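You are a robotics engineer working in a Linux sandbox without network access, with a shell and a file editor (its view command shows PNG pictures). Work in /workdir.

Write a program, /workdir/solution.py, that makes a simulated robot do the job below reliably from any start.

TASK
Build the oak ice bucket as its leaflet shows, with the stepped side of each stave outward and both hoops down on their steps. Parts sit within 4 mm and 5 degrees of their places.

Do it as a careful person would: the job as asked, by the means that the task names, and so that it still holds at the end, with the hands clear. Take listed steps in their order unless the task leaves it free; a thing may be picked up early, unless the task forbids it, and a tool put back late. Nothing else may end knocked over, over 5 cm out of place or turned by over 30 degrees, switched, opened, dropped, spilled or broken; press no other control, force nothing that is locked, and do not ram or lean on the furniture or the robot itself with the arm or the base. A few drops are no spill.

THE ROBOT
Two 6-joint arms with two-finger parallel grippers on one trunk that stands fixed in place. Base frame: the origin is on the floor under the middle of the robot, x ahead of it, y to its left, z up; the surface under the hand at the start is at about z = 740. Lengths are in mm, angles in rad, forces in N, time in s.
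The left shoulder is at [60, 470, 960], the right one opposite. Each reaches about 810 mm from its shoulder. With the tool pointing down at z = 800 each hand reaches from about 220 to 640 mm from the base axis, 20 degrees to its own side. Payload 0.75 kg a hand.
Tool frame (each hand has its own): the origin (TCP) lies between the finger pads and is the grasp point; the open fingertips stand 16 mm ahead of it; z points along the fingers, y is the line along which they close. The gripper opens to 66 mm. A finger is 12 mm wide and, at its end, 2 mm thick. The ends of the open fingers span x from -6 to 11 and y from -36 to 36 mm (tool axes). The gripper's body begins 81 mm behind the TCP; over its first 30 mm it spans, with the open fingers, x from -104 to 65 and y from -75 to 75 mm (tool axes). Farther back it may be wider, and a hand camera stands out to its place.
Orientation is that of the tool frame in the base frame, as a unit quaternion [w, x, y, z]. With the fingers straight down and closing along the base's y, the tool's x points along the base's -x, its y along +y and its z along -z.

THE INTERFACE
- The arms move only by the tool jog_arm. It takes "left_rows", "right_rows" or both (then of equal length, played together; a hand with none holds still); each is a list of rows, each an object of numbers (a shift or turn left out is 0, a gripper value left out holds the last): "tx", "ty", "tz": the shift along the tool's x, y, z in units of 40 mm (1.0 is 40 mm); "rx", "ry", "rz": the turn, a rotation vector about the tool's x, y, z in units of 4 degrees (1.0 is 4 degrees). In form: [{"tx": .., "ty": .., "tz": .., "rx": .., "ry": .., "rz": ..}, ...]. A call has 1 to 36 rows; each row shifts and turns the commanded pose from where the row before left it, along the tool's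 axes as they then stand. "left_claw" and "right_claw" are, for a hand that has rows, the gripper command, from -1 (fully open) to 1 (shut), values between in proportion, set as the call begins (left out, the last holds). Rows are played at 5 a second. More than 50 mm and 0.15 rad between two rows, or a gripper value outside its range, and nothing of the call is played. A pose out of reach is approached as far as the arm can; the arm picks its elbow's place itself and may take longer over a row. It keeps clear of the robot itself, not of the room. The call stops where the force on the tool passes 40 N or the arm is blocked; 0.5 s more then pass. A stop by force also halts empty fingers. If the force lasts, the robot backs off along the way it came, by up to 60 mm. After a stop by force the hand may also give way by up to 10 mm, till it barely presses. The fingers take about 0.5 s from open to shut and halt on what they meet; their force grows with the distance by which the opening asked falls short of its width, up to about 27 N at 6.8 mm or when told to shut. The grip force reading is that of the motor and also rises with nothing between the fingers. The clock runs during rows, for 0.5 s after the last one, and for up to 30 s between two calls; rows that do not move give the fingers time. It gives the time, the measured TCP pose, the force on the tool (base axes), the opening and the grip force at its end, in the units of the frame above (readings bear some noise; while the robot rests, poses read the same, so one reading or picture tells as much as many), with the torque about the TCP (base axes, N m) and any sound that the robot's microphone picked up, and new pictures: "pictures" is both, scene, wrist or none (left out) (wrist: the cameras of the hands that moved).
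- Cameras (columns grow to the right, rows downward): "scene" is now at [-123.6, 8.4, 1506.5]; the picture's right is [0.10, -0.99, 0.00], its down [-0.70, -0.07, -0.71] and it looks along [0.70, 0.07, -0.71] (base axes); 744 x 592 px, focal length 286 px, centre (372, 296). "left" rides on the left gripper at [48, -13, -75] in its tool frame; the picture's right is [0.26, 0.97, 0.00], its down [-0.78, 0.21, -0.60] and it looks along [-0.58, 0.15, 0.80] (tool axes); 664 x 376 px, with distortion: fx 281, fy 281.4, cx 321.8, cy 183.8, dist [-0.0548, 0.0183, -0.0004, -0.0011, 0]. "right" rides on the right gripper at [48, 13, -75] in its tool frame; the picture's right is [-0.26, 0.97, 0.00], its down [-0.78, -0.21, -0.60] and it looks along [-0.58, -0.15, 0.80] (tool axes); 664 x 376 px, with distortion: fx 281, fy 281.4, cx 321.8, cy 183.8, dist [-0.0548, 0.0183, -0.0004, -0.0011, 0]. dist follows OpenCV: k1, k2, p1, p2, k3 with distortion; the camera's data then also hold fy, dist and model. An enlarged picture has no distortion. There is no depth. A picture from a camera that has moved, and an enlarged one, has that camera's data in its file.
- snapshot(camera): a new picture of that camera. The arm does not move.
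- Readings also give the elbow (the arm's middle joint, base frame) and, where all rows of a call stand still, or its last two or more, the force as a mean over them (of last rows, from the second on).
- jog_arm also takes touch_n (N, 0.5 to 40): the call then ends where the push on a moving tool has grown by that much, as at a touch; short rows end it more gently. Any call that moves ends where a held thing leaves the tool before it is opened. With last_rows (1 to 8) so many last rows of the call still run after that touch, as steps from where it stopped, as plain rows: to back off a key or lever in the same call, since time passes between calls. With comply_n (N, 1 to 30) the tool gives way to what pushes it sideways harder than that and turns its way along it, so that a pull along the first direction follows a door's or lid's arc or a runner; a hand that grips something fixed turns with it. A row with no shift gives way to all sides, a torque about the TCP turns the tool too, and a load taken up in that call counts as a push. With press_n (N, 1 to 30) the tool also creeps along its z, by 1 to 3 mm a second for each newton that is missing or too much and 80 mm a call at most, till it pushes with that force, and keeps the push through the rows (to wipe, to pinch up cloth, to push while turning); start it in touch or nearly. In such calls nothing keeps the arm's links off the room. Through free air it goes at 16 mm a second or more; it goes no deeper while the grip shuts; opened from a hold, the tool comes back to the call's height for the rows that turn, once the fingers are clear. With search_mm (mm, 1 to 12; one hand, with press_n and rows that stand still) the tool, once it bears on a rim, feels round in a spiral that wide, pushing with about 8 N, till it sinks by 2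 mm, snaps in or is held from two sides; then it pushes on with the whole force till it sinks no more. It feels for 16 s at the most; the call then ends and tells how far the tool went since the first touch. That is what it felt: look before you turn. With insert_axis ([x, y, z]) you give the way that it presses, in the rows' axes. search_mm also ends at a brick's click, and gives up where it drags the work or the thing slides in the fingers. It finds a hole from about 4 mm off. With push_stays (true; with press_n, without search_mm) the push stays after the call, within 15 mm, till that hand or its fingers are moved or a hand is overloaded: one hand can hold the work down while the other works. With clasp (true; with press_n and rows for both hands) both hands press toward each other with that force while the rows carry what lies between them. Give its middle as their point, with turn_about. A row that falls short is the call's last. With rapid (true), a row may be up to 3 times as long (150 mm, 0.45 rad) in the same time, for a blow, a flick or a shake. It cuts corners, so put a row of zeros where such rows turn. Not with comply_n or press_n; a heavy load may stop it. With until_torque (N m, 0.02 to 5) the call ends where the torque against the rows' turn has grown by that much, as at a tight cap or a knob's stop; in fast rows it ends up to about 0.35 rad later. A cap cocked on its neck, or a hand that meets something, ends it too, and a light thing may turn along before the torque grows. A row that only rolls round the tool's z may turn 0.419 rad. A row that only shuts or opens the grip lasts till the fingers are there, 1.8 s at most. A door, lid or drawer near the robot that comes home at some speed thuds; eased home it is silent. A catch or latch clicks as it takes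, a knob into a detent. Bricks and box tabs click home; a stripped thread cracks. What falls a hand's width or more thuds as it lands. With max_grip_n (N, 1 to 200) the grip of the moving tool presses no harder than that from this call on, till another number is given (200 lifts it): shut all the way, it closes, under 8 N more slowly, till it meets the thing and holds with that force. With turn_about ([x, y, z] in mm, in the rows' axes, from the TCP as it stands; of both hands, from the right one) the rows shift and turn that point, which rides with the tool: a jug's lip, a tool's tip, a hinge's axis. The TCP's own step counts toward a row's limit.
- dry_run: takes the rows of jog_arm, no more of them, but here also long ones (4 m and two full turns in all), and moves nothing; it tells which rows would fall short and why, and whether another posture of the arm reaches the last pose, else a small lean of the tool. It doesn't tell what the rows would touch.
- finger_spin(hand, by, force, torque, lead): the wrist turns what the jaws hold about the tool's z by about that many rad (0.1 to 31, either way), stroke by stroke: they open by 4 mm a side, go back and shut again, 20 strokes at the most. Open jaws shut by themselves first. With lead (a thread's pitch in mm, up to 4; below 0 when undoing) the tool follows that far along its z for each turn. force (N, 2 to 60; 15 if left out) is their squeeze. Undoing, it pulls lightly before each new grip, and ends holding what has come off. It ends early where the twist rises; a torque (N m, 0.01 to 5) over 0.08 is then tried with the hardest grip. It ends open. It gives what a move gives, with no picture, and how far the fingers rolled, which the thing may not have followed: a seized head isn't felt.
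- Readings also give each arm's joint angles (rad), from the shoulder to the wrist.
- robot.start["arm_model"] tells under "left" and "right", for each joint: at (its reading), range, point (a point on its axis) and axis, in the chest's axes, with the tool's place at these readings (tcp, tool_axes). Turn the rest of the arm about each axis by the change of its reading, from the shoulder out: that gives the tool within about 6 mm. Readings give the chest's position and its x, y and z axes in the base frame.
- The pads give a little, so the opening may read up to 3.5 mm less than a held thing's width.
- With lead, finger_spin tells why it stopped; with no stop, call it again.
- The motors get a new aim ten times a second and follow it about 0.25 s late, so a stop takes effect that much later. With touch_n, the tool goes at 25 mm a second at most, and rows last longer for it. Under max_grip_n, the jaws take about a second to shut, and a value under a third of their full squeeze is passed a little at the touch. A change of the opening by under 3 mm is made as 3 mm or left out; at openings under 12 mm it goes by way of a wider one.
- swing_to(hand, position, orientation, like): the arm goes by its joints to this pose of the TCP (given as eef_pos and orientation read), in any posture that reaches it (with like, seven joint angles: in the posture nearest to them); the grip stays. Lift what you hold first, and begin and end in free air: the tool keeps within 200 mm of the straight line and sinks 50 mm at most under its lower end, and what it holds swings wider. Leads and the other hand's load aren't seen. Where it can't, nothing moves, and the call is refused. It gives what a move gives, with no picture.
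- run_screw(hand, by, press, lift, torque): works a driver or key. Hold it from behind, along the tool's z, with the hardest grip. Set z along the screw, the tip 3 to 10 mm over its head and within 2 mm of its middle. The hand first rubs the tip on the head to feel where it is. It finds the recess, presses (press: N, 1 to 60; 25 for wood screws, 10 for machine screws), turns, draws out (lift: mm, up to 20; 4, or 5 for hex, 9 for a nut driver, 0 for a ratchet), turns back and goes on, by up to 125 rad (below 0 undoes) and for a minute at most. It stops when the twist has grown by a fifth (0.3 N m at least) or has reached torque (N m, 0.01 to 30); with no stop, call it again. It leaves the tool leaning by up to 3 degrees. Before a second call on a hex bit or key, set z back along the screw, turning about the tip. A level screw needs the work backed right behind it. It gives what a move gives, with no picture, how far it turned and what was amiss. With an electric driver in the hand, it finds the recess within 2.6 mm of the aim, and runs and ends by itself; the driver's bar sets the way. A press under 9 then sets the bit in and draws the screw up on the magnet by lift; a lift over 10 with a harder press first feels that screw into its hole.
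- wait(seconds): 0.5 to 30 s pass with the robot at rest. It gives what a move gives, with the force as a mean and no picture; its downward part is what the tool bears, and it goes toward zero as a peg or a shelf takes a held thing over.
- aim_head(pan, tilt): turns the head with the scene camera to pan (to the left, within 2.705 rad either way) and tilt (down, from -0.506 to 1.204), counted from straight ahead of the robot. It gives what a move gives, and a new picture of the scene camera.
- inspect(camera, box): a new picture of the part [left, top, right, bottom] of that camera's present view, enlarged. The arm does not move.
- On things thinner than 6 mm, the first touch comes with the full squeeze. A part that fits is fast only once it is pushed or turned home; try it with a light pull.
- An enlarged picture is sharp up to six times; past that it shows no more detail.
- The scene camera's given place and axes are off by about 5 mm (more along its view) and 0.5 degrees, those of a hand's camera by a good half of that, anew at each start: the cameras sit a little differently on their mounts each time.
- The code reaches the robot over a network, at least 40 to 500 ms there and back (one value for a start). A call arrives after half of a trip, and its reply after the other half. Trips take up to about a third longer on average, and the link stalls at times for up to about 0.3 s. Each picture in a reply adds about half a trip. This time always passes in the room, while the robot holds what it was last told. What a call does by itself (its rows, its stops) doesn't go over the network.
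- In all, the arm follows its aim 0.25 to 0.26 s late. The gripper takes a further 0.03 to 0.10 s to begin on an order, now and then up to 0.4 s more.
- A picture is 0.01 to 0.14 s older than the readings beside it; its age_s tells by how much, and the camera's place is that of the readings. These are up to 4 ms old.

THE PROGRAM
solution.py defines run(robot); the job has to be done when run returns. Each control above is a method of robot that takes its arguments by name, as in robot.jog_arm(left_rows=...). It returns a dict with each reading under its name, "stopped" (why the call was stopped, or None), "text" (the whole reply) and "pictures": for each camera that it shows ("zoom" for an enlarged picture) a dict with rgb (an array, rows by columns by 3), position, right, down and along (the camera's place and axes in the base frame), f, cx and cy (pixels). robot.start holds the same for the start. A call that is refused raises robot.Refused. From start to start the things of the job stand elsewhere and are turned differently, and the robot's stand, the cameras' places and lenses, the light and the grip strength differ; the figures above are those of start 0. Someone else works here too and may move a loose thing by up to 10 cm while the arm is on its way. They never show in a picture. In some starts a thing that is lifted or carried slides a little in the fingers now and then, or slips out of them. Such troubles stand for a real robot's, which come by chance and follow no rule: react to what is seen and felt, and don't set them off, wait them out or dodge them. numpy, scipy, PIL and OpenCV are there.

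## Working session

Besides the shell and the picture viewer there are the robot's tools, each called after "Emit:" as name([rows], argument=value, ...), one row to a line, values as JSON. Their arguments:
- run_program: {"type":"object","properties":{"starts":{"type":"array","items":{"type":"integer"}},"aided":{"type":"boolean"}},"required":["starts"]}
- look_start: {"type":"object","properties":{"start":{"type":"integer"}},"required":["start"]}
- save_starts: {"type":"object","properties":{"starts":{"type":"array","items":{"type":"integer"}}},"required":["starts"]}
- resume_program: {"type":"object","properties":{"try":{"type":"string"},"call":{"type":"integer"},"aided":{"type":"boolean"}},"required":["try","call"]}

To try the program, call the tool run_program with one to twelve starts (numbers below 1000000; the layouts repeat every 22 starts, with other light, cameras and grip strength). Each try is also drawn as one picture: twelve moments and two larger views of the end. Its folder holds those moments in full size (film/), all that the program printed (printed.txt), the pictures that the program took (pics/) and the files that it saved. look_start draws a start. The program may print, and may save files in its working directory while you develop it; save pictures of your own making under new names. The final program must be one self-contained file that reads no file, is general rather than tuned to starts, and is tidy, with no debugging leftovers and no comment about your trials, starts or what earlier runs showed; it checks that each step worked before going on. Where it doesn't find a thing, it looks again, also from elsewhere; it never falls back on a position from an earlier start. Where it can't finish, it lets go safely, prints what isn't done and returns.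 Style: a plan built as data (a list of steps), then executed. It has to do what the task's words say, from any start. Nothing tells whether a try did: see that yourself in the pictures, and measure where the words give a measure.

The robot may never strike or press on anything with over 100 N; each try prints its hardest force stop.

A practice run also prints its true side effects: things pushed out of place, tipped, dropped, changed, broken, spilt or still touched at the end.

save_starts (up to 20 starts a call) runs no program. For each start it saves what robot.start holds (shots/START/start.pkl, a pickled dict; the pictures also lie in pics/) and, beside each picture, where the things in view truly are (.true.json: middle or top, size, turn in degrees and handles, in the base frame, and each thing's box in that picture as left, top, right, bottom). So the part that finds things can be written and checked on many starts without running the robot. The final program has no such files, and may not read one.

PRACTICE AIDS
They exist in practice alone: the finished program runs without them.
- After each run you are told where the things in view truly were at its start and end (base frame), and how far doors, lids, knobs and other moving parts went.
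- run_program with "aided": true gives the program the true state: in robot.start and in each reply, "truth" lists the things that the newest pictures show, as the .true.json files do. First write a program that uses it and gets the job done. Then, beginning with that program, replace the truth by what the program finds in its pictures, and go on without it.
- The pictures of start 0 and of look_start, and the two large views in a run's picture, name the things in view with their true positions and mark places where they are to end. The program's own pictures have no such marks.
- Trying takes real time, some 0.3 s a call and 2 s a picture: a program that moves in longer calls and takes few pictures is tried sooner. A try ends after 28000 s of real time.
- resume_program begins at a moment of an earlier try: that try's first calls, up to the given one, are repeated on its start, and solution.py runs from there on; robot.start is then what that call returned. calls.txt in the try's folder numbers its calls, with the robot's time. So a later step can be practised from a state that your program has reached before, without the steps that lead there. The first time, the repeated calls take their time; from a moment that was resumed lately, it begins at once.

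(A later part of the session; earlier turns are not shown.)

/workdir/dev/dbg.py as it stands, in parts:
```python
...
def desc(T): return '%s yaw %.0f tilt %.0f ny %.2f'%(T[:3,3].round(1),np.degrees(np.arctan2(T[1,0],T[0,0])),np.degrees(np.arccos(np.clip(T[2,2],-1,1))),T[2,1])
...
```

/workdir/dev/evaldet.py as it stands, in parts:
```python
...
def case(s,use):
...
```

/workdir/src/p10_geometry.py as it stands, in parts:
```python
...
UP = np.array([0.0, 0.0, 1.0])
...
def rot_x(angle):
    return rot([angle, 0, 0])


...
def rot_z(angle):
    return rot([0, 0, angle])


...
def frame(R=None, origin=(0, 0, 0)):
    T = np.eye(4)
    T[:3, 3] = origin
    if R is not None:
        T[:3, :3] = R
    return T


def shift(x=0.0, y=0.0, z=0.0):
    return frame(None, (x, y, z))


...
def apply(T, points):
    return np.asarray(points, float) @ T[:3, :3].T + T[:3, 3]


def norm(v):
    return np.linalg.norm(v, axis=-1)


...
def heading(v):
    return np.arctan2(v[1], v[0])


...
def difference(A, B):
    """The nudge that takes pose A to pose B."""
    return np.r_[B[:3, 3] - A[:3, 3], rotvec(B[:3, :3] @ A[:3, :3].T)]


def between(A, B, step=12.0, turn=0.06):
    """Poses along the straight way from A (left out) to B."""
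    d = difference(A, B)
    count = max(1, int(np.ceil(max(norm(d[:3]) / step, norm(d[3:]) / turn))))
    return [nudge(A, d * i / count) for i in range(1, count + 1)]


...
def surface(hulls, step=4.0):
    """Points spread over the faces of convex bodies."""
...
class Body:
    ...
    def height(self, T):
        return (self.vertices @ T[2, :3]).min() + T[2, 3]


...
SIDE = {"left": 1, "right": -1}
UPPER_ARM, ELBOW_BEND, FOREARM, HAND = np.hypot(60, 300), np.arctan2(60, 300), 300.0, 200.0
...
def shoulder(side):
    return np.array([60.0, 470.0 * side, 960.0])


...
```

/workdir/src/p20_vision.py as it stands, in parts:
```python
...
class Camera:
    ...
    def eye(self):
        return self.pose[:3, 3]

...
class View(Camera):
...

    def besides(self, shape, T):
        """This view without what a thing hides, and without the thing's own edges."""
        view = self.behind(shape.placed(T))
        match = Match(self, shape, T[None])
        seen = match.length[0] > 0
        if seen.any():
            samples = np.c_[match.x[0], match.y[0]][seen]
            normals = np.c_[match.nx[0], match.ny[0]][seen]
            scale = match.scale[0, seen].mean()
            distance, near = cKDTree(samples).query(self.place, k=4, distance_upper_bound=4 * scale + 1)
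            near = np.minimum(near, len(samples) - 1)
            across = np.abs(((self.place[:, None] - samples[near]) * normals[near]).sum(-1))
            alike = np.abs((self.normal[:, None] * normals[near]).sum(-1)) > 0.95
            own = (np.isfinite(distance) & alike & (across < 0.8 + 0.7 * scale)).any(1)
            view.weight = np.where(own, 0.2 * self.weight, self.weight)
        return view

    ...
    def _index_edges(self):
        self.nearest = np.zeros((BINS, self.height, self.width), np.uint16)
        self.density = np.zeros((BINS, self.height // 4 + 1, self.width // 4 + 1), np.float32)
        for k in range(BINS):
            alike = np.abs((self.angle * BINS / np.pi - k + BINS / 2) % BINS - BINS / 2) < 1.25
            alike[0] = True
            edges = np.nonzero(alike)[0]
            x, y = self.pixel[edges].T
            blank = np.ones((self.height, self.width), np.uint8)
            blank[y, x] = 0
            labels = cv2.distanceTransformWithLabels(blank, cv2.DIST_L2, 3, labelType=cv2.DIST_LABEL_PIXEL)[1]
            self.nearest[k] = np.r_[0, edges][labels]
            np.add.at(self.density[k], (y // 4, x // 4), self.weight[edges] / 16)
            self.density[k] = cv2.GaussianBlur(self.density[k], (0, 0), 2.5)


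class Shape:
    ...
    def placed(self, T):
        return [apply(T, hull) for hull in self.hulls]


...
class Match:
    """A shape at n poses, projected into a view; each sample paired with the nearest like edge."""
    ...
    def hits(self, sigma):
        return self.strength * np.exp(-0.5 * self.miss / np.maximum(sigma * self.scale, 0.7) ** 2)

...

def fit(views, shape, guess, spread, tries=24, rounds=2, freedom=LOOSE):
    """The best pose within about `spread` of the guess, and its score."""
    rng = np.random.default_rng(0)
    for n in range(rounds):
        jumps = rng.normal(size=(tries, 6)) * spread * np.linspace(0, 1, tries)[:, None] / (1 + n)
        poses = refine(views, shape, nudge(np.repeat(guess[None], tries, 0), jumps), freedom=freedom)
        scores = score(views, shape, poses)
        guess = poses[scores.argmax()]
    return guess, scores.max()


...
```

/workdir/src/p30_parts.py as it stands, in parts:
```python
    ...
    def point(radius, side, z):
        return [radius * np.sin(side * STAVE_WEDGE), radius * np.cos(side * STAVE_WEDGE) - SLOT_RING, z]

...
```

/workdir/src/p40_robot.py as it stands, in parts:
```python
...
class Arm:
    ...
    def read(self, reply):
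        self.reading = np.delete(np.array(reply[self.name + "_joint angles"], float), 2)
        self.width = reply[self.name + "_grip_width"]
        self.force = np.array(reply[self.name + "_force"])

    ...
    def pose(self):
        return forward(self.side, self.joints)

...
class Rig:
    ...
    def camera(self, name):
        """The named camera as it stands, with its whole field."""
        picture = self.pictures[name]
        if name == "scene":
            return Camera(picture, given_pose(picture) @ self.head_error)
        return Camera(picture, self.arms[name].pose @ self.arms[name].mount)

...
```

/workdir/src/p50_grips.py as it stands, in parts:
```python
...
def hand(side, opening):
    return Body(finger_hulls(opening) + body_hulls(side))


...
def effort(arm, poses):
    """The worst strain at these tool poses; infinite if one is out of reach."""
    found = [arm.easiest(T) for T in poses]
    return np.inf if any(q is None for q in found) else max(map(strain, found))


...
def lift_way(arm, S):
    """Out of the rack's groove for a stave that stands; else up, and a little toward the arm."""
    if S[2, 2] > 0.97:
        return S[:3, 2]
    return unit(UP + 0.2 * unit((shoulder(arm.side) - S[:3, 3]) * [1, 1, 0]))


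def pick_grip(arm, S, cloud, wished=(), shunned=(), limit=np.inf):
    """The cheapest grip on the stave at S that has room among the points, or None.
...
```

```bash
cd /workdir; cat src/p45_calibration.py src/p50_grips.py; cat dev/exp.py dev/dbg.py dev/show.py dev/evaldet.py; cat solution.py
```

```text
from p40_robot import *
# -------------------------------------------------------------- calibration

CLEAR_Z = 885.0
CLEAR_X = 660.0


def wall(x):
    """Keeps the hands from the leaflet, which leans back behind the work."""
    y, z = np.mgrid[-400:400:20, 0:400:20].reshape(2, -1)
    return np.float32(np.c_[x + 0.2 * z, y, TABLE_Z + z])


def viewpoints(arm, target, eyes, cloud, floor):
    """Easy postures in free air from which the hand's camera sees the target."""
    body, found = Body(arm.hulls()), []
    for eye, roll in itertools.product(eyes, np.arange(8) * np.pi / 4):
        T = arm.tool_for_view(eye, target, rot_z(roll)[0])
        q = arm.easiest(T)
        if q is not None and strain(q) < 0.7 and T[0, 3] > 230:
            if min(body.height(T) - floor, body.gap(T, cloud)) > 30:
                found.append(q)
    return found


def telling_postures(arm, target, count):
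    """Postures that between them show every error of the arm, in an order that keeps ways short."""
    rng = np.random.default_rng(1)
    eyes = target + unit(rng.normal(size=(90, 3)) * [0.7, 0.7, 0] + UP) * rng.uniform(230, 380, (90, 1))
    options, chosen, known = [], [], np.eye(15)
    for q in viewpoints(arm, target, eyes, wall(CLEAR_X - 30), CLEAR_Z):
        T, points, axes = chain(arm.side, q)
        R, lever = T[:3, :3], target - (T @ arm.mount)[:3, 3]
        J = np.c_[0.125 * np.r_[np.cross(axes, target - points).T, 100 * axes.T], 6 * np.r_[R, 0 * R],
                  0.0125 * np.r_[np.cross(R.T, lever).T, 100 * R], 50 * np.eye(6)[:, [0, 1, 5]]]
        options.append((q, J.T @ J))
    while options and len(chosen) < count:
        q, news = options.pop(np.argmax([np.linalg.slogdet(known + news)[1] for _, news in options]))
        known = known + news
        chosen.append(q)
    tour = [arm.goal]
    while chosen:
        tour.append(chosen.pop(np.argmin([np.abs(q - tour[-1]).max() for q in chosen])))
    return tour[1:]


def calibrate(sightings, guess):
    """Finds joint offsets and camera mounts from sightings of the bottom; gives its pose and the misfit.

    A sighting is (arm, joint reading, given camera pose, the bottom's pose in the camera).
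    """
    arms = list(dict.fromkeys(arm for arm, *_ in sightings))
    for arm in arms:
        arm.given_mount = mean_pose([inv(forward(arm.side, reading)) @ given
                                     for owner, reading, given, _ in sightings if owner is arm])
    prior = np.r_[np.tile([0.03, 0.01, 0.01, 0.06, 0.06, 0.06, 2.5, 2.5, 2.5, 0.005, 0.005, 0.005], len(arms)),
                  30, 30, 0.5, 0.001, 0.001, 1]

    def misfits(x):
        for n, arm in enumerate(arms):
            arm.offset = x[12 * n:12 * n + 6].copy()
            arm.mount = nudge(arm.given_mount, x[12 * n + 6:12 * n + 12])
        bottom = nudge(guess, x[-6:])
        errors = np.array([difference(bottom, arm.camera_pose(reading, given) @ seen)
                           for arm, reading, given, seen in sightings])
        errors[:, 5] = (errors[:, 5] + np.pi / SLOTS) % (2 * np.pi / SLOTS) - np.pi / SLOTS
        return errors / [0.4, 0.4, 0.4, 0.005, 0.005, 0.003]

    x = adjust(misfits, prior, (100, 20, 6, 3, 3, 3))
    return nudge(guess, x[-6:]), np.abs(misfits(x)).max(1)
from p45_calibration import *
# ----------------------------------------------------------- choosing grips


@dataclass
class Grip:
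    """A tool pose to close the fingers at, and how to come and go."""
    cost: float
    arm: Arm
    pose: np.ndarray
    opening: float
    width: float = 8.0
    lift: np.ndarray = None

    def back(self, distance):
        return self.pose @ shift(z=-distance)


@functools.cache
def hand(side, opening):
    return Body(finger_hulls(opening) + body_hulls(side))


def near(cloud, point, radius):
    return cloud[norm(cloud - np.float32(point)) < radius]


def effort(arm, poses):
    """The worst strain at these tool poses; infinite if one is out of reach."""
    found = [arm.easiest(T) for T in poses]
    return np.inf if any(q is None for q in found) else max(map(strain, found))


def face_grip(point, angle, side):
    """Fingers on a stave's faces at this point, from the top turned by `angle` toward x.

    The hand's camera is on that side of the stave's x.
    """
    return frame(rot_y(angle) @ DOWN @ rot_z(0 if side < 0 else np.pi), point) @ shift(-2, 0, -8)


def top_grip(side, lean):
    return face_grip((0, -0.5, STAVE_HALF - 18), side * lean, side)


TENON_GRIPS = [face_grip((0, 2.5, -39), np.pi + angle, side) for angle in (0, 0.6, -0.6) for side in (1, -1)]
FLANK_GRIPS = [face_grip((0, 1, -4), angle, side) for angle in (1.4, -1.4) for side in (1, -1)]


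def stave_holds(S):
    """Tool poses that pinch a stave at S by its sides or its faces, as (cost, pose, width)."""
    for along in (0, -12, 12, -24, 24, -39, 44):
        radius = next(r for r, z in STAVE_PROFILE[1::2] if along < z)
        x, y = radius * np.sin(STAVE_WEDGE), radius * np.cos(STAVE_WEDGE) - SLOT_RING
        pinches = [(0, [(-x, y, along), (x, y, along)], ((6, 0), (3.5, 0.4), (0.5, 1.2))),
                   (1, [(0, -5, along), (0, radius - SLOT_RING, along)], ((12, 0), (6, 0.6)))]
        for axis, contacts, depths in pinches:
            contacts = apply(S, contacts)
            slope = np.arcsin(np.clip(S[2, axis], -1, 1))
            for slack in (0, 0.2, 0.4):
                if slack > abs(slope) + 0.05 or abs(slope) - slack > 0.8:
                    continue
                closing = rot_z(heading(S[:, axis])) @ rot_y(np.sign(slope) * slack - slope)[:, 0]
                for tilt, sense in itertools.product((0, 0.25, -0.25, 0.5, -0.5, 0.65, -0.65, 0.8, -0.8), (1, -1)):
                    z = rot(closing * tilt) @ unit(closing * closing[2] - UP)
                    T = frame(np.array([np.cross(sense * closing, z), sense * closing, z]).T, contacts.mean(0))
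                    past = (contacts @ z).max() - contacts.mean(0) @ z
                    for depth, cost in depths:
                        cost += (abs(along + 4) / 35) ** 2 + 2 * slack + tilt ** 2
                        yield cost, T @ shift(-2, 0, past + depth - 16), np.ptp(contacts @ closing)


def lift_way(arm, S):
    """Out of the rack's groove for a stave that stands; else up, and a little toward the arm."""
    if S[2, 2] > 0.97:
        return S[:3, 2]
    return unit(UP + 0.2 * unit((shoulder(arm.side) - S[:3, 3]) * [1, 1, 0]))


def pick_grip(arm, S, cloud, wished=(), shunned=(), limit=np.inf):
    """The cheapest grip on the stave at S that has room among the points, or None.

    `wished` are further (cost, pose, width) to choose from; `shunned` are tool poses that failed.
    """
    close, around = near(cloud, S[:3, 3], 110), near(cloud, S[:3, 3], 330)
    around = around[around[:, 2] > S[2, 3] + 15]
    both = np.r_[close, np.float32(apply(S, STAVE_POINTS))]
    lift = lift_way(arm, S)
    covered = 4.0 * (min(STAVE_BODY.gap(shift(*lift * h) @ S, close, 1) for h in (8, 18, 32)) < -1.5)
    best = None
    for cost, T, width in sorted([*wished, *stave_holds(S)], key=lambda hold: hold[0]):
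        cost += covered
        if cost >= limit:
            break
        if hand(arm.side, 30).height(T) < TABLE_Z + 0.5:
            continue
        cost += effort(arm, [T])
        cost += sum(2.0 for P in shunned if norm(T[:3, 3] - P[:3, 3]) < 15 and T[:3, 1] @ P[:3, 1] > 0.9)
        if cost >= limit or hand(arm.side, round(width)).gap(T, close, 1) < -0.5:
            continue
        cost += 0.5 * effort(arm, [T @ shift(z=-60), shift(*lift * 35) @ T])
        for spare in (16, 9) if width > 20 else (28, 14):
            body = hand(arm.side, round(width + spare))
            if cost >= limit or body.height(T) < TABLE_Z + 0.5 or body.gap(T, both, 1) < -0.3:
                continue
            fingers = min(body.gap(T @ shift(z=-back), both, 6) for back in (3, 12, 25))
            rest = min(body.gap(T @ shift(z=-back), around, 12) for back in (0, 30, 60))
            total = cost + 0.12 * (6 - fingers) ** 2 + 0.01 * (12 - rest) ** 2
            if min(fingers, rest) > 0.3 and total < limit:
                best, limit = Grip(total, arm, T, round(width + spare), width, lift), total
    return best


def free_sides(slot, filled):
    """The sides of a slot, as signs of a stave's x, where no stave stands yet."""
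    return [side for side in (1, -1) if (slot - side) % SLOTS not in filled]


def seating_cost(arm, bottom, slot, filled, G):
    """How hard it is to seat a stave that the arm holds by the grip G."""
    home, free = seat(bottom, slot), free_sides(slot, filled)
    lean = np.arccos(np.clip(-G[2, 2], -1, 1))
    camera = apply(G, arm.mount[:3, 3])
    if abs(G[1, 1]) < 0.97 or lean > 0.85 or apply(G, [0, 0, 8])[2] < 25 or abs(camera[0]) < 35:
        return np.inf
    cost = effort(arm, [shift(z=h) @ home @ G for h in (-6, 45)]) + (lean / 0.5) ** 2
    cost += 0.3 * (camera[0] * free[0] < 0) * 10 if len(free) == 1 else 0
    cost += 0 if free else 2 * (1 + home[0, 1])
    if cost < np.inf and len(free) < 2:
        beside = [apply(inv(home) @ seat(bottom, slot - side), STAVE_POINTS) for side in (1, -1) if side not in free]
        if hand(arm.side, 20).gap(G, np.float32(np.concatenate(beside)), 2) < 1:
            return np.inf
    return cost


class SlotOrder:
    """The ways to fill the bottom's slots, each next to the last, and what they cost."""

    def __init__(self, arms, bottom):
        self.arms, self.bottom = arms, bottom
        self.grips = functools.cache(self._grips)
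        self.remaining = functools.cache(self._remaining)

    @staticmethod
    def next_slots(filled):
        return [slot for slot in range(SLOTS)
                if slot not in filled and (not filled or len(free_sides(slot, filled)) < 2)]

    def _grips(self, slot, free):
        beside = {(slot - side) % SLOTS for side in (1, -1) if side not in free}
        grips = itertools.product(self.arms, free or (1, -1), (0, 0.15, 0.3, 0.45, 0.6, 0.75))
        costs = [(seating_cost(arm, self.bottom, slot, beside, top_grip(side, lean)), arm, top_grip(side, lean))
                 for arm, side, lean in grips]
        return [entry for entry in costs if entry[0] < np.inf]

    def options(self, filled):
        """Each way to seat the next stave, as (cost with all that follows, arm, slot, grip)."""
        return [(cost + self.remaining(filled | {slot}), arm, slot, G) for slot in self.next_slots(filled)
                for cost, arm, G in self.grips(slot, tuple(free_sides(slot, filled)))]

    def _remaining(self, filled):
        if len(filled) == SLOTS:
            return 0.0
        return min([1e3 + self.remaining(filled | {self.next_slots(filled)[0]})]
                   + [cost + 0.8 * (arm.name == "left") for cost, arm, *_ in self.options(filled)])


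def fits_beside(giver, taker, G, opening=36):
    """Whether the taker can come to the grip G on the giver's stave, and the giver leave again."""
    T = giver.held @ G
    theirs = surface(finger_hulls(giver.width + 16) + finger_hulls(giver.width) + body_hulls(giver.side), 8)
    ways = [T @ shift(z=-back) for back in (0, 20, 50)] + [shift(z=back) @ T for back in (20, 50)]
    return min(hand(taker.side, opening).gap(P, theirs, 10) for P in ways) > 4


TURNS = Rotation.random(700, random_state=0).as_matrix()


def meetings(giver, taker, grips, spots, onward):
    """Postures of both arms for handing a stave over, as (cost, giver's, taker's, grip), cheapest first.

    Spots are (cost, point); `onward` is where the taker goes next.
    """
    found = []
    for G, (extra, spot) in itertools.product(grips, spots):
        poses = np.tile(shift(*spot), (len(TURNS), 1, 1))
        poses[:, :3, :3] = TURNS
        tools = {giver: poses @ inv(giver.held), taker: poses @ G}
        likely = np.ones(len(TURNS), bool)
        for arm, T in tools.items():
            wrists = T[:, :3, 3] - HAND * T[:, :3, 2]
            likely &= (norm(wrists - shoulder(arm.side)) < 590) & (wrists[:, 2] > 930) & (wrists[:, 1] * arm.side > -30)
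        found += [(extra, tools[giver][n], tools[taker][n], G) for n in np.nonzero(likely)[0]]
    costed = []
    for n in np.random.default_rng(0).permutation(len(found))[:1500]:
        extra, giving, taking, G = found[n]
        p, q = giver.easiest(giving), taker.easiest(taking)
        if p is not None and q is not None:
            travel = np.abs(p - giver.goal).max() + np.abs(q - onward).max()
            costed.append((extra + 2 * (strain(p) + strain(q)) + 0.4 * travel, p, q, G))
    return sorted(costed, key=lambda entry: entry[0])
from dbg import *
from p50_grips import *
def parkq(arm): return arm.easiest(frame(DOWN,[300,540*arm.side,1100]))
class Rec(Rig):
    def __init__(s,robot): super().__init__(robot); s.log=[]; s.moves=[]; s.truth=robot.start.get('truth')
    def call(s,c,**a):
        r=super().call(c,**a)
        s.moves.append(dict(c=c,t=r['t'],stop=r['stopped'],**{n:(x.command.copy(),x.reading.copy(),x.goal.copy(),x.trend.copy(),np.r_[x.force,r[n+'_torque']],x.bias.copy(),x.offset.copy()) for n,x in s.arms.items()})); return r
    def keep(s,v,tag,**k):
        s.log.append(dict(tag=tag,pic=dict(jpg=cv2.imencode('.png',v.rgb)[1],f=v.f,cx=v.centre[0]+.5,cy=v.centre[1]+.5),hidden=np.packbits(v.hidden),pose=v.pose,given=v.given,tools={n:a.pose for n,a in s.arms.items()},widths={n:a.width for n,a in s.arms.items()},**k)); return v
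    def save(s,**k): pickle.dump((s.log,s.moves,dict(k,truth=s.truth,arms={n:(a.offset,a.mount) for n,a in s.arms.items()})),open('log.pkl','wb'))
def setup(robot,n=8):
    g=Rec(robot); W=wall(CLEAR_X-30)
    for a in g.arms.values(): g.anchor(a,a.goal)
    g.follow({a:joint_way(a.side,a.goal,parkq(a)) for a in g.arms.values()}); g.turn_head(.1,.8); g.truth=g.reply.get('truth')
    v=g.look('scene',drum([490,10],260,740,770)); B,s=find_bottom(v)
    sv=g.look('scene',drum(B[:3,3],100,740,770)); Bs,s=find_bottom(sv); B=frame(rot_z(heading(Bs[:,0])),[*Bs[:2,3],766])
    S=[]
    for a in g.arms.values():
        for q in telling_postures(a,B[:3,3],n):
            g.travel(a,q,W,CLEAR_Z); v=g.look(a.name,drum(B[:3,3],105,740,790)); T,s=find_bottom(v)
            if s>600: S.append((a,a.reading,v.given,inv(v.pose)@T))
        g.travel(a,parkq(a),W,CLEAR_Z)
    B,mis=calibrate(S,B); print('cal',len(S),mis.max().round(1),desc(B),'t=%.0f cpu %.0f'%(g.reply['t'],time.process_time()))
    for a in g.arms.values(): a.goal=a.goal+a.offset
    k=np.round((heading(B[:,0])-heading(Bs[:,0]))/(np.pi/6)); g.head_error=inv(sv.given)@B@inv(Bs@frame(rot_z(k*np.pi/6)))@sv.pose
    return g,B
import sys; sys.path.insert(0,'/workdir/src')
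import pickle,time
from p20_vision import *
from show import sheet
np.set_printoptions(precision=2,suppress=True,linewidth=200)
COL=[(0,255,0),(0,255,255),(255,0,255),(255,255,255),(0,90,255),(255,0,0)]
def draw(view,items,scale=1,labels=None):
    im=cv2.resize(view.rgb,None,fx=scale,fy=scale,interpolation=cv2.INTER_CUBIC)
    h=cv2.resize(np.uint8(view.hidden),im.shape[1::-1],interpolation=cv2.INTER_NEAREST)>0; im[h]=im[h]*[1,.8,1]+[0,50,0]
    for n,(shape,T) in enumerate(items):
        m=Match(view,shape,T[None])
        for x,y,nx,ny,w in zip(m.x[0],m.y[0],m.nx[0],m.ny[0],m.length[0]):
            if w>0: cv2.line(im,tuple(np.int32((np.array([x-ny,y+nx])+.5)*scale*8-4)),tuple(np.int32((np.array([x+ny,y-nx])+.5)*scale*8-4)),COL[n%6],1,cv2.LINE_AA,3)
        if labels: cv2.putText(im,str(labels[n]),tuple(np.int32(view.project(T[:3,3])*scale)-[12,0]),0,.45,(0,0,0),1)
    return im
def desc(T): return '%s yaw %.0f tilt %.0f ny %.2f'%(T[:3,3].round(1),np.degrees(np.arctan2(T[1,0],T[0,0])),np.degrees(np.arccos(np.clip(T[2,2],-1,1))),T[2,1])
def dd(x): return np.r_[x[:3],np.degrees(x[3:])].round(1)
import glob,json
def loadpic(f):
    p=json.load(open(f[:-3]+'json')); p['rgb']=cv2.imread(f)[:,:,::-1].copy(); return p
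def logview(l,hiders=()):
    G=l['given']; p=dict(l['pic'],right=G[:3,0],down=G[:3,1],along=G[:3,2],position=G[:3,3])
    if 'jpg' in p: p['rgb']=cv2.imdecode(p['jpg'],1)
    class V(View):
        def depths(s,h):
            m=View.depths(s,h)
            if 'hidden' in l and not hasattr(s,'hidden'): m[np.unpackbits(l['hidden'])[:s.height*s.width].reshape(s.height,s.width)[::2,::2]>0]=1
            return m
    return V(p,l['pose'],hiders)
import cv2,numpy as np
def sheet(ims,cols,name='/workdir/pics/a.png',scale=1.0):
    H=max(i.shape[0] for i in ims); W=max(i.shape[1] for i in ims)
    rows=-(-len(ims)//cols); S=np.zeros((rows*H,cols*W,3),np.uint8)
    for k,i in enumerate(ims):
        if i.ndim==2: i=np.dstack([i]*3)
        S[k//cols*H:k//cols*H+i.shape[0],k%cols*W:k%cols*W+i.shape[1]]=i[:,:,::-1]
    if scale!=1: S=cv2.resize(S,None,fx=scale,fy=scale,interpolation=cv2.INTER_AREA if scale<1 else cv2.INTER_CUBIC)
    cv2.imwrite(name,S)
from exp import *
cv2.setNumThreads(1)
def judge(T,tr,off):
    c=apply(T,[0,2.5,0])-off; t=min(tr,key=lambda t:norm(c-t['centre'])); d=norm(c-t['centre'])
    tilt=np.degrees(np.arccos(T[2,2])); yaw=(np.degrees(heading(-T[:,0]))-t['yaw']+180)%360-180
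    return d<5 and abs(tilt-t['tilt'])<6 and (abs(yaw)<10 or abs(T[2,0])>.85),d,tr.index(t)
def case(s,use):
    L,M,X=pickle.load(open(f'/workdir/runs/015_start{s}/log.pkl','rb')); B=X['B']
    tr=[t for t in X['truth'] if t['name']=='oak stave']; off=B[:3,3]-np.array(X['truth'][0]['centre'])-[0,0,13]
    V=[logview(L[0])]+[logview(l) for l in L if l['tag']=='wrist']; V=[V[i] for i in use]; t=time.time()
    R,rs=find_rack(V),0; t1=time.time()
    W=[v.besides(RACK,R).besides(BOTTOM,B) for v in V]
    F=find_staves(W,lambda P:(P[:,0]>220)&(P[:,0]<800)&(P[:,1]>B[1,3]-30)&(P[:,1]<620),np.float32(np.r_[apply(R,RACK_POINTS),surface(BOTTOM.placed(B))]),least=40*len(V))
    J=[judge(T,tr,off) for T,_ in F]
    print(s,'rack',desc(R)[:28],int(rs),'%.1f %.1fs'%(t1-t,time.time()-t1),sum(j[0] for j in J),'/',len(tr),' '.join('%d%s'%(f[1],'' if j[0] else '!%d'%j[1]) for f,j in zip(F,J)),flush=True)
    return V,R,F,J
if __name__=='__main__':
    use=[int(c) for c in sys.argv[1]]; ims=[]
    for s in map(int,sys.argv[2:]):
        V,R,F,J=case(s,use); ims+=[draw(v,[(STAVE,T) for T,_ in F]+[(RACK,R)],labels=[int(p) for _,p in F]+['']) for v in V[:2]]
    sheet(ims[:4],2)
import os; os.environ['OPENBLAS_NUM_THREADS']='1'
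import sys; sys.path.insert(0,'/workdir/dev')
from exp import *
cv2.setNumThreads(1)
def drag(g,B,goal):
    d=np.r_[goal-B[:2,3],0]; opts=[]
    for a in g.arms.values():
        for k in range(12):
            out=seat(B,k)[:3,1]
            for tilt in np.radians([0,8,-8,16,-16,24,-24]):
                for r in (0,np.pi):
                    T=seat(B,k)@shift(0,9,SHOULDER-9)@frame(rot_y(tilt)@DOWN@rot_z(r))@shift(-2,0,-16)
                    qs=[a.easiest(P) for P in (T,shift(z=60)@T,shift(*d)@T)]
                    if all(q is not None for q in qs): opts.append((max(map(strain,qs))+6*(1-out@unit(d))+8*tilt**2,a,T,k,tilt,qs[1]))
    c,a,T,k,tilt,q=min(opts,key=lambda o:o[0]); print('drag',a.name,round(c,2),np.degrees(tilt),d)
    g.travel(a,q,surface(BOTTOM.placed(B),10),claw='x') if 0 else g.travel(a,q,surface(BOTTOM.placed(B),10),**{a.name+'_claw':1-2*16/66})
    g.approach(a,T,UP,(30,14)); print('err',dd(difference(shift(z=14)@T,a.pose)),a.width)
    v=g.keep(g.look(a.name,drum(B[:3,3],80,760,770)),'drag'); Bv,s=fit([v],BOTTOM,B,[2,2,2,.01,.01,.01]); print('seen',dd(difference(B,Bv)),int(s))
    T=shift(*(Bv@inv(B)@T)[:3,3]-T[:3,3])@T
    print(g.approach(a,T,UP,(10,0)),'err',dd(difference(T,a.pose)),a.force)
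    g.grip(a,0,settle=4); print('grip',a.width,a.force)
    for f in (.3,.6,1):
        print(g.straight(a,shift(*d*f)@T,step=6),dd(difference(shift(*d*f)@T,a.pose)),a.force,round(a.width,1))
    g.keep(g.look(a.name,drum(B[:3,3]+d,80,760,770)),'drag')
    g.straight(a,a.pose); g.grip(a,14); g.straight(a,shift(z=20)@a.pose,step=4); g.straight(a,shift(z=50)@a.pose); g.travel(a,parkq(a),wall(660))
    v=g.look('scene',drum(B[:3,3]+d,120,740,770)); B2,s=find_bottom(v); print('after',desc(B2),int(s))
def run(robot):
    g,B=setup(robot); W=wall(CLEAR_X-30); L,R=g.left,g.right
    try:
        st=np.array([t['centre'] for t in g.truth if t['name']=='oak stave']); c=np.r_[(st.min(0)+st.max(0))[:2]/2,760]
        g.keep(g.look('scene',drum(c,270,740,800)),'scene')
        for dx,dy in ((-1,-1),(-1,1),(1,-1),(1,1)): g.keep(g.look('scene',drum(c+[100*dx,100*dy,0],160,740,800)),'tile')
        g.keep(g.look('scene',drum([480,-270],300,740,800)),'tray')
        for t in g.truth:
            if t['name'] not in('oak stave','bucket bottom'): g.keep(g.look('scene',drum(t['centre'],95,*t['foot_top_z'])),'item',name=t['name'])
        rng=np.random.default_rng(0)
        for way in ([0,.8,1],[-.2,0,1],[-.3,-.7,1]):
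            for sp in (.1,.2,.35):
                qs=viewpoints(L,c,c+unit(unit(way)+rng.normal(size=(12,3))*sp)*rng.uniform(380,440,(12,1)),W,CLEAR_Z)
                if qs: break
            g.travel(L,min(qs,key=lambda q:np.abs(q-L.goal).max()),W,CLEAR_Z)
            cam=g.camera('left'); X=cam.pose[:3,0]; g.keep(g.look('left',[c-X*270,c+X*270]),'wrist')
        g.travel(L,parkq(L),W,CLEAR_Z)
        hoop=next(t for t in g.truth if t['name']=='brass hoop')['centre']; c=np.array([hoop[0]+80,hoop[1]+80,760])
        qs=viewpoints(R,c,c+unit([-.3,-.3,1]+rng.normal(size=(20,3))*.2)*380,W,CLEAR_Z); g.travel(R,min(qs,key=lambda q:np.abs(q-R.goal).max()),W,CLEAR_Z)
        X=g.camera('right').pose[:3,0]; g.keep(g.look('right',[c-X*270,c+X*270]),'rtray'); g.travel(R,parkq(R),W,CLEAR_Z)
        if B[0,3]>hoop[0]+60: drag(g,B,np.array([hoop[0],B[1,3]+15]))
    finally: g.save(B=B)
```

View /workdir/start0/pics/000_scene.png

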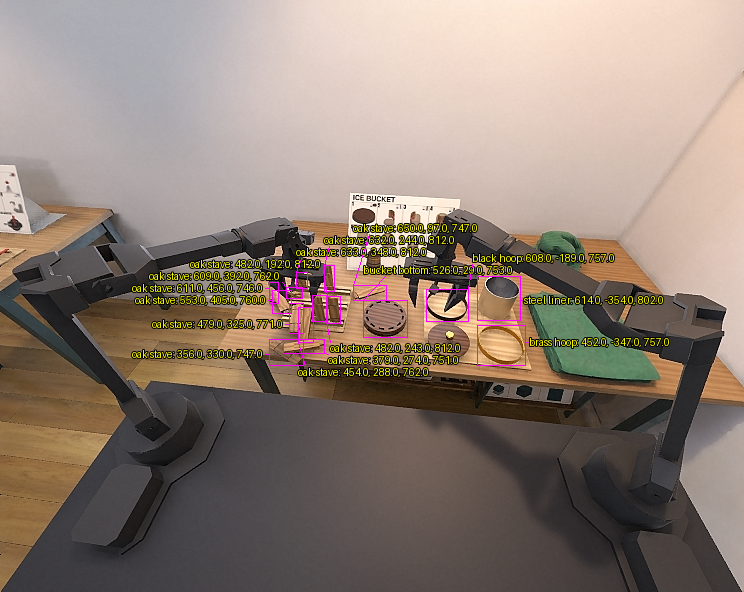

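```bash
cd /workdir; python - <<'EOF'
import re
s=open('src/p10_geometry.py').read()
s=s.replace("return (self.vertices @ T[2, :3]).min() + T[2, 3]","return (T[..., 2, :3] @ self.vertices.T).min(-1) + T[..., 2, 3]")
s=s.replace('''def between(A, B''','''def alike(A, B, distance, angle):
    d = difference(A, B)
    return norm(d[:3]) < distance and norm(d[3:]) < angle


def about(point, R):
    """The motion that turns by R about a point."""
    return frame(R, point - R @ point)


def between(A, B''')
open('src/p10_geometry.py','w').write(s)
s=open('src/p20_vision.py').read()
s=s.replace("alike = np.abs((self.normal","parallel = np.abs((self.normal").replace("& alike & (across","& parallel & (across")
s=s.replace("alike = np.abs((self.angle","parallel = np.abs((self.angle").replace("alike[0] = True","parallel[0] = True").replace("np.nonzero(alike)","np.nonzero(parallel)")
s=s.replace('''def fit(views, shape''','''def support(views, shape, T):
    """The share of a shape's visible edges that the views show at this pose."""
    matches = [Match(view, shape, T[None]) for view in views]
    return sum((m.length * m.hits(0.5)).sum() for m in matches) / (40 + sum(m.length.sum() for m in matches))


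def fit(views, shape''')
s=s.replace('''    def besides(self, shape, T):''','''    def moved(self, motion):
        view = copy.copy(self)
        view.pose = motion @ self.pose
        return view

    def besides(self, shape, T):''')
open('src/p20_vision.py','w').write(s)

s=open('src/p50_grips.py').read()
a=s.index('def stave_holds(S):'); b=s.index('def lift_way')
s=s[:a]+'''def pinch_table():
    """Ways to pinch a stave by its sides (axis 0) or its faces (axis 1), cheapest first, as columns."""
    sections = [(0, 0, 0, -55, 17.5), (1, 0, 0, -55, 6.5)]
    for along in (0, -12, 12, -24, 24, -39, 44):
        radius = next(r for r, z in STAVE_PROFILE[1::2] if along < z)
        back = STAVE_BACK * np.cos(STAVE_WEDGE) - SLOT_RING
        edge, crown = radius * np.cos(STAVE_WEDGE) - SLOT_RING, radius - SLOT_RING
        sections += [(0, 0, (back + edge) / 2, along, 2 * radius * np.sin(STAVE_WEDGE)),
                     (1, 0, (back + crown) / 2, along, crown - back)]
    ways = itertools.product((0, 0.22, -0.22, 0.45, -0.45), (0, 0.45, -0.45),
                             (0, 0.25, -0.25, 0.5, -0.5, 0.65, -0.65, 0.8, -0.8), (0, np.pi), (10, 6, 3.5, 2, 0.5))
    table = np.array([section + way for section, way in itertools.product(sections, ways)])
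    axis, _, _, along, _, roll, yaw, tilt, _, depth = table.T
    cost = (((along + 4) / 35) ** 2 + 2.5 * np.abs(roll) + 7 * np.abs(yaw) + tilt ** 2
            + (1 + 2 * axis) * np.interp(depth, (0.5, 3.5, 10), (1.3, 0.4, 0)))
    return np.c_[cost, table][np.argsort(cost)].T


PINCHES = pinch_table()


def stave_holds(arm, S):
    """Tool poses within the arm's reach that pinch a stave at S, as (cost, pose, width)."""
    cost, axis, *centre, width, roll, yaw, tilt, flip, depth = PINCHES
    closing = S[:3, axis.astype(int)]
    slope = np.arcsin(np.clip(closing[2], -1, 1)) + roll
    T = np.tile(np.eye(4), (len(cost), 1, 1))
    T[:, :3, :3] = (Rotation.from_euler("ZXY", np.c_[heading(closing) - np.pi / 2 + yaw, slope, tilt + np.pi])
                    * Rotation.from_rotvec(np.outer(flip, UP))).as_matrix()
    depth = depth + width / 2 * np.abs(np.sin(roll))
    T[:, :3, 3] = apply(S, np.transpose(centre)) - 2 * T[:, :3, 0] + (depth - 16)[:, None] * T[:, :3, 2]
    fine = ((np.abs(slope) < 0.8) & (hand(arm.side, 36).height(T) > TABLE_Z + 0.3)
            & (norm(T[:, :3, 3] - HAND * T[:, :3, 2] - shoulder(arm.side)) < 598))
    return zip(cost[fine], T[fine], width[fine])


'''+s[b:]
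s=s.replace("sorted([*wished, *stave_holds(S)], key=lambda hold: hold[0])","sorted([*wished, *stave_holds(arm, S)], key=lambda hold: hold[0])")
s=s.replace('''        if hand(arm.side, 30).height(T) < TABLE_Z + 0.5:
            continue
''','')
s=s.replace("body.height(T) < TABLE_Z + 0.5 or","body.height(T) < TABLE_Z or")
s=s.replace("0.3 * (camera[0] * free[0] < 0) * 10 if","3 * (camera[0] * free[0] < 0) if")
open('src/p50_grips.py','w').write(s)
EOF
cat > dev/t_pick.py <<'EOF'
from evaldet import *
for s in map(int,sys.argv[1:]):
    V,R,F,J=case(s,[0,1,2]); L,M,X=pickle.load(open(f'/workdir/runs/015_start{s}/log.pkl','rb')); B=X['B']
    st=pickle.load(open('/workdir/shots/0/start.pkl','rb')); arms=[Arm(n,st) for n in SIDE]
    good=[T for (T,_),j in zip(F,J) if j[0]]
    out=[]
    for T in good:
        cloud=np.float32(np.concatenate([apply(R,RACK_POINTS),surface(BOTTOM.placed(B))]+[apply(P,STAVE_POINTS) for P in good if P is not T]))
        t=time.time(); g=None
        for a in arms: g=pick_grip(a,T,cloud,limit=g.cost if g else 14) or g
        out.append(('%.1f%s'%(g.cost,g.arm.name[0]) if g else 'NONE '+desc(T))+'(%.1fs)'%(time.time()-t))
    print('   ',' '.join(out))
EOF
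ls shots | head -30; cd dev; OPENBLAS_NUM_THREADS=1 python t_pick.py 0 1 2 3 5 6 7 10 16 18
```

```text
0
1
10
11
12
13
14
15
16
17
18
19
2
3
4
5
6
7
8
9
0 rack [565.4 274.4 740. ] yaw -0 t 0 0.3 2.6s 10 / 12 959 956 764 688 708 658 607 615 552 471 462!8 200!236 130!73 145!36
    2.9l(0.7s) NONE [655.7 100.6 745.7] yaw 30 tilt 89 ny 1.00(0.1s) 0.3l(0.1s) 0.0l(0.1s) 7.1l(0.7s) 0.9l(0.3s) 0.0l(0.1s) 4.9l(0.1s) 0.1l(0.1s) 1.0l(0.1s)
1 rack [509.3 322.  740. ] yaw -0 t 0 0.4 3.0s 11 / 12 1091 863 666 670 594 571 543 515 429 535 319 198!148 233!126
    0.4l(0.1s) 0.0l(0.1s) 0.1l(0.1s) 1.6l(0.1s) 1.1l(0.1s) 0.9l(0.1s) 6.2l(0.5s) 1.8l(0.3s) 4.7l(0.2s) 5.6l(0.5s) 0.7l(0.1s)
2 rack [456.4 373.9 740. ] yaw 1 ti 0 0.3 2.8s 8 / 12 1238 1036 1015 833 762 776 711 528!6 475 441!28 237!123
    0.9l(0.2s) 4.9l(0.3s) 0.3l(0.1s) 0.0l(0.1s) 0.0l(0.1s) 0.2l(0.1s) 0.3l(0.1s) 5.4l(0.1s)
3 rack [461.8 216.6 740. ] yaw -0 t 0 0.3 2.4s 10 / 12 1018 685 659 632 619 544 505 593 451 646 193!166 227!92
    0.7l(0.1s) 5.8l(0.3s) 0.6l(0.1s) 0.3l(0.1s) 0.3l(0.1s) 0.0l(0.1s) 1.1l(0.2s) 2.3l(0.5s) 11.5l(2.0s) 2.3l(0.5s)
5 rack [510.9 270.4 740. ] yaw -0 t 0 0.3 2.5s 11 / 12 964 962 911 868 758 675 600 573 547 647 414 169!91 188!158
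    0.6l(0.1s) 0.0l(0.1s) 0.4l(0.1s) 0.7l(0.1s) 0.3l(0.1s) 7.0l(0.8s) 5.1l(1.4s) 1.1l(0.1s) 0.3l(0.1s) 0.0l(0.1s) 3.8l(0.4s)
6 rack [513.1 269.2 740. ] yaw -0 t 0 0.4 3.1s 12 / 12 1240 970 898 901 847 797 800 772 744 637 606 522 214!77
    0.3l(0.1s) 5.6l(0.4s) 1.6l(0.4s) 0.0l(0.1s) 4.1l(0.2s) 0.3l(0.1s) 0.2l(0.1s) 0.1l(0.1s) 1.2l(0.2s) 0.3l(0.1s) 4.5l(0.1s) 9.1l(1.4s)
7 rack [516.4 267.3 740. ] yaw -0 t 0 0.4 3.5s 12 / 12 1191 1085 1036 1023 876 916 796 786 791 720 659 574 187!163 162!202 144!90 134!188
    0.4l(0.1s) 0.0l(0.1s) 0.1l(0.1s) 1.5l(0.1s) 6.4l(0.5s) 1.8l(0.1s) 5.7l(0.4s) 0.8l(0.1s) 0.0l(0.1s) 0.0l(0.1s) 0.3l(0.1s) 1.9l(0.3s)
10 rack [553.4 276.  740. ] yaw 3 ti 0 0.3 2.6s 10 / 12 1392 1105 995 904 807 688 674 642 646 418 226!194 135!165
    0.3l(0.1s) 2.1l(0.4s) 0.5l(0.1s) 0.4l(0.1s) 6.0l(0.5s) 0.9l(0.2s) 0.0l(0.1s) 0.0l(0.1s) 9.1l(1.2s) 2.4l(0.1s)
16 rack [510.5 173.2 740. ] yaw 0 ti 0 0.3 2.6s 11 / 12 1175 1139 1131 982 848 835 811 789 707 655 489 143!91 164!159 159!109 124!139
    0.0l(0.1s) 0.0l(0.1s) 0.5l(0.2s) NONE [633.9  39.5 745.1] yaw 103 tilt 90 ny 1.00(0.1s) 5.3l(0.1s) 0.7l(0.2s) 0.4l(0.1s) 1.0l(0.2s) 7.7l(0.4s) NONE [548.3 218.6 753.5] yaw -174 tilt 90 ny 1.00(0.9s) 0.9l(0.1s)
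18 rack [564.  212.7 740. ] yaw -3 t 0 0.3 3.3s 12 / 12 1183 1184 1142 975 757 687 671 642 581 577 559 523 224!139
    1.1l(0.3s) 0.1l(0.1s) 1.2l(0.4s) 0.1l(0.1s) 4.3l(0.3s) 0.6l(0.1s) 0.5l(0.1s) 0.7l(0.1s) 8.9l(1.0s) 1.3l(0.2s) 1.4l(0.2s) 10.3l(1.8s)
```

```bash
cd /workdir; ls runs | tail -25; ls runs/015_start0 runs/015_start0/pics | head -30; head -12 runs/015_start0/calls.txt | cut -c1-200; tail -5 runs/014*/calls.txt | cut -c1-200; head -3 runs/014*/calls.txt | cut -c1-200
```

```text
004_start0
005_start0
005_start1
005_start2
005_start3
006_start13
006_start9
007_start8
008_start12
009_start12
010_start12
011_start12
012_start12
013_start12
014_start12
015_start0
015_start1
015_start10
015_start16
015_start18
015_start2
015_start3
015_start5
015_start6
015_start7
runs/015_start0:
calls.txt
film
film.png
log.pkl
pics
printed.txt
solution.py

runs/015_start0/pics:
000_left.json
000_left.png
000_right.json
000_right.png
000_scene.json
000_scene.png
005_scene.json
005_scene.png
006_zoom.json
006_zoom.png
007_zoom.json
007_zoom.png
011_zoom.json
011_zoom.png
015_zoom.json
015_zoom.png
019_zoom.json
019_zoom.png
024_zoom.json
024_zoom.png
1 0.9 s swing_to
2 1.8 s swing_to
3 7.0 s jog_arm
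4 8.2 s aim_head
5 8.6 s inspect
6 9.6 s inspect
7 14.8 s jog_arm
8 15.8 s swing_to
9 16.0 s inspect
10 19.4 s jog_arm
11 20.4 s swing_to
12 20.6 s inspect
190 381.7 s jog_arm
191 384.9 s jog_arm
192 385.0 s inspect
193 389.3 s jog_arm
194 390.9 s jog_arm
1 0.8 s swing_to
2 1.7 s swing_to
3 7.2 s jog_arm
```

```bash
cd /workdir/dev; cat > t_p2.py <<'EOF'
from exp import *
st=pickle.load(open('/workdir/shots/0/start.pkl','rb')); a=Arm('left',st); r=Arm('right',st)
for pos,yaw in (((655.7,100.6,745.7),30),((633.9,39.5,745.1),103),((687,117,745),60),((687,117,745),-30),((650,30,745),-30)):
  S=frame(rot_z(np.radians(yaw))@rot_x(np.pi/2),pos)
  for arm in (a,r):
    H=list(stave_holds(arm,S)); g=pick_grip(arm,S,np.zeros((1,3),np.float32))
    print(pos,yaw,arm.name,len(H),g and round(g.cost,1),[(round(c,1),round(effort(arm,[T]),1),round(effort(arm,[T@shift(z=-60)]),1),round(effort(arm,[shift(*lift_way(arm,S)*35)@T]),1)) for c,T,w in H[:4]])
EOF
python t_p2.py
```

```text
(655.7, 100.6, 745.7) 30 left 129 2.5 [(np.float64(1.3), inf, np.float64(0.2), np.float64(1.0)), (np.float64(1.3), inf, np.float64(0.2), np.float64(0.9)), (np.float64(1.3), np.float64(1.5), np.float64(0.1), np.float64(0.6)), (np.float64(1.3), np.float64(1.4), np.float64(0.1), np.float64(0.6))]
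(655.7, 100.6, 745.7) 30 right 0 None []
(633.9, 39.5, 745.1) 103 left 29 7.2 [(np.float64(4.9), inf, np.float64(0.2), np.float64(1.3)), (np.float64(4.9), inf, np.float64(0.2), np.float64(1.1)), (np.float64(5.1), np.float64(1.9), np.float64(0.1), np.float64(0.9)), (np.float64(5.1), np.float64(1.9), np.float64(0.1), np.float64(0.8))]
(633.9, 39.5, 745.1) 103 right 12 8.4 [(np.float64(4.1), inf, np.float64(0.4), np.float64(1.5)), (np.float64(4.1), inf, np.float64(0.4), np.float64(1.4)), (np.float64(5.4), inf, np.float64(0.3), np.float64(1.5)), (np.float64(5.4), inf, np.float64(0.5), np.float64(1.4))]
(687, 117, 745) 60 left 82 2.8 [(np.float64(1.6), inf, inf, inf), (np.float64(1.6), np.float64(1.1), np.float64(0.0), np.float64(0.4)), (np.float64(1.7), inf, np.float64(0.1), np.float64(1.0)), (np.float64(1.7), inf, inf, inf)]
(687, 117, 745) 60 right 0 None []
(687, 117, 745) -30 left 0 None []
(687, 117, 745) -30 right 0 None []
(650, 30, 745) -30 left 0 None []
(650, 30, 745) -30 right 0 None []
```

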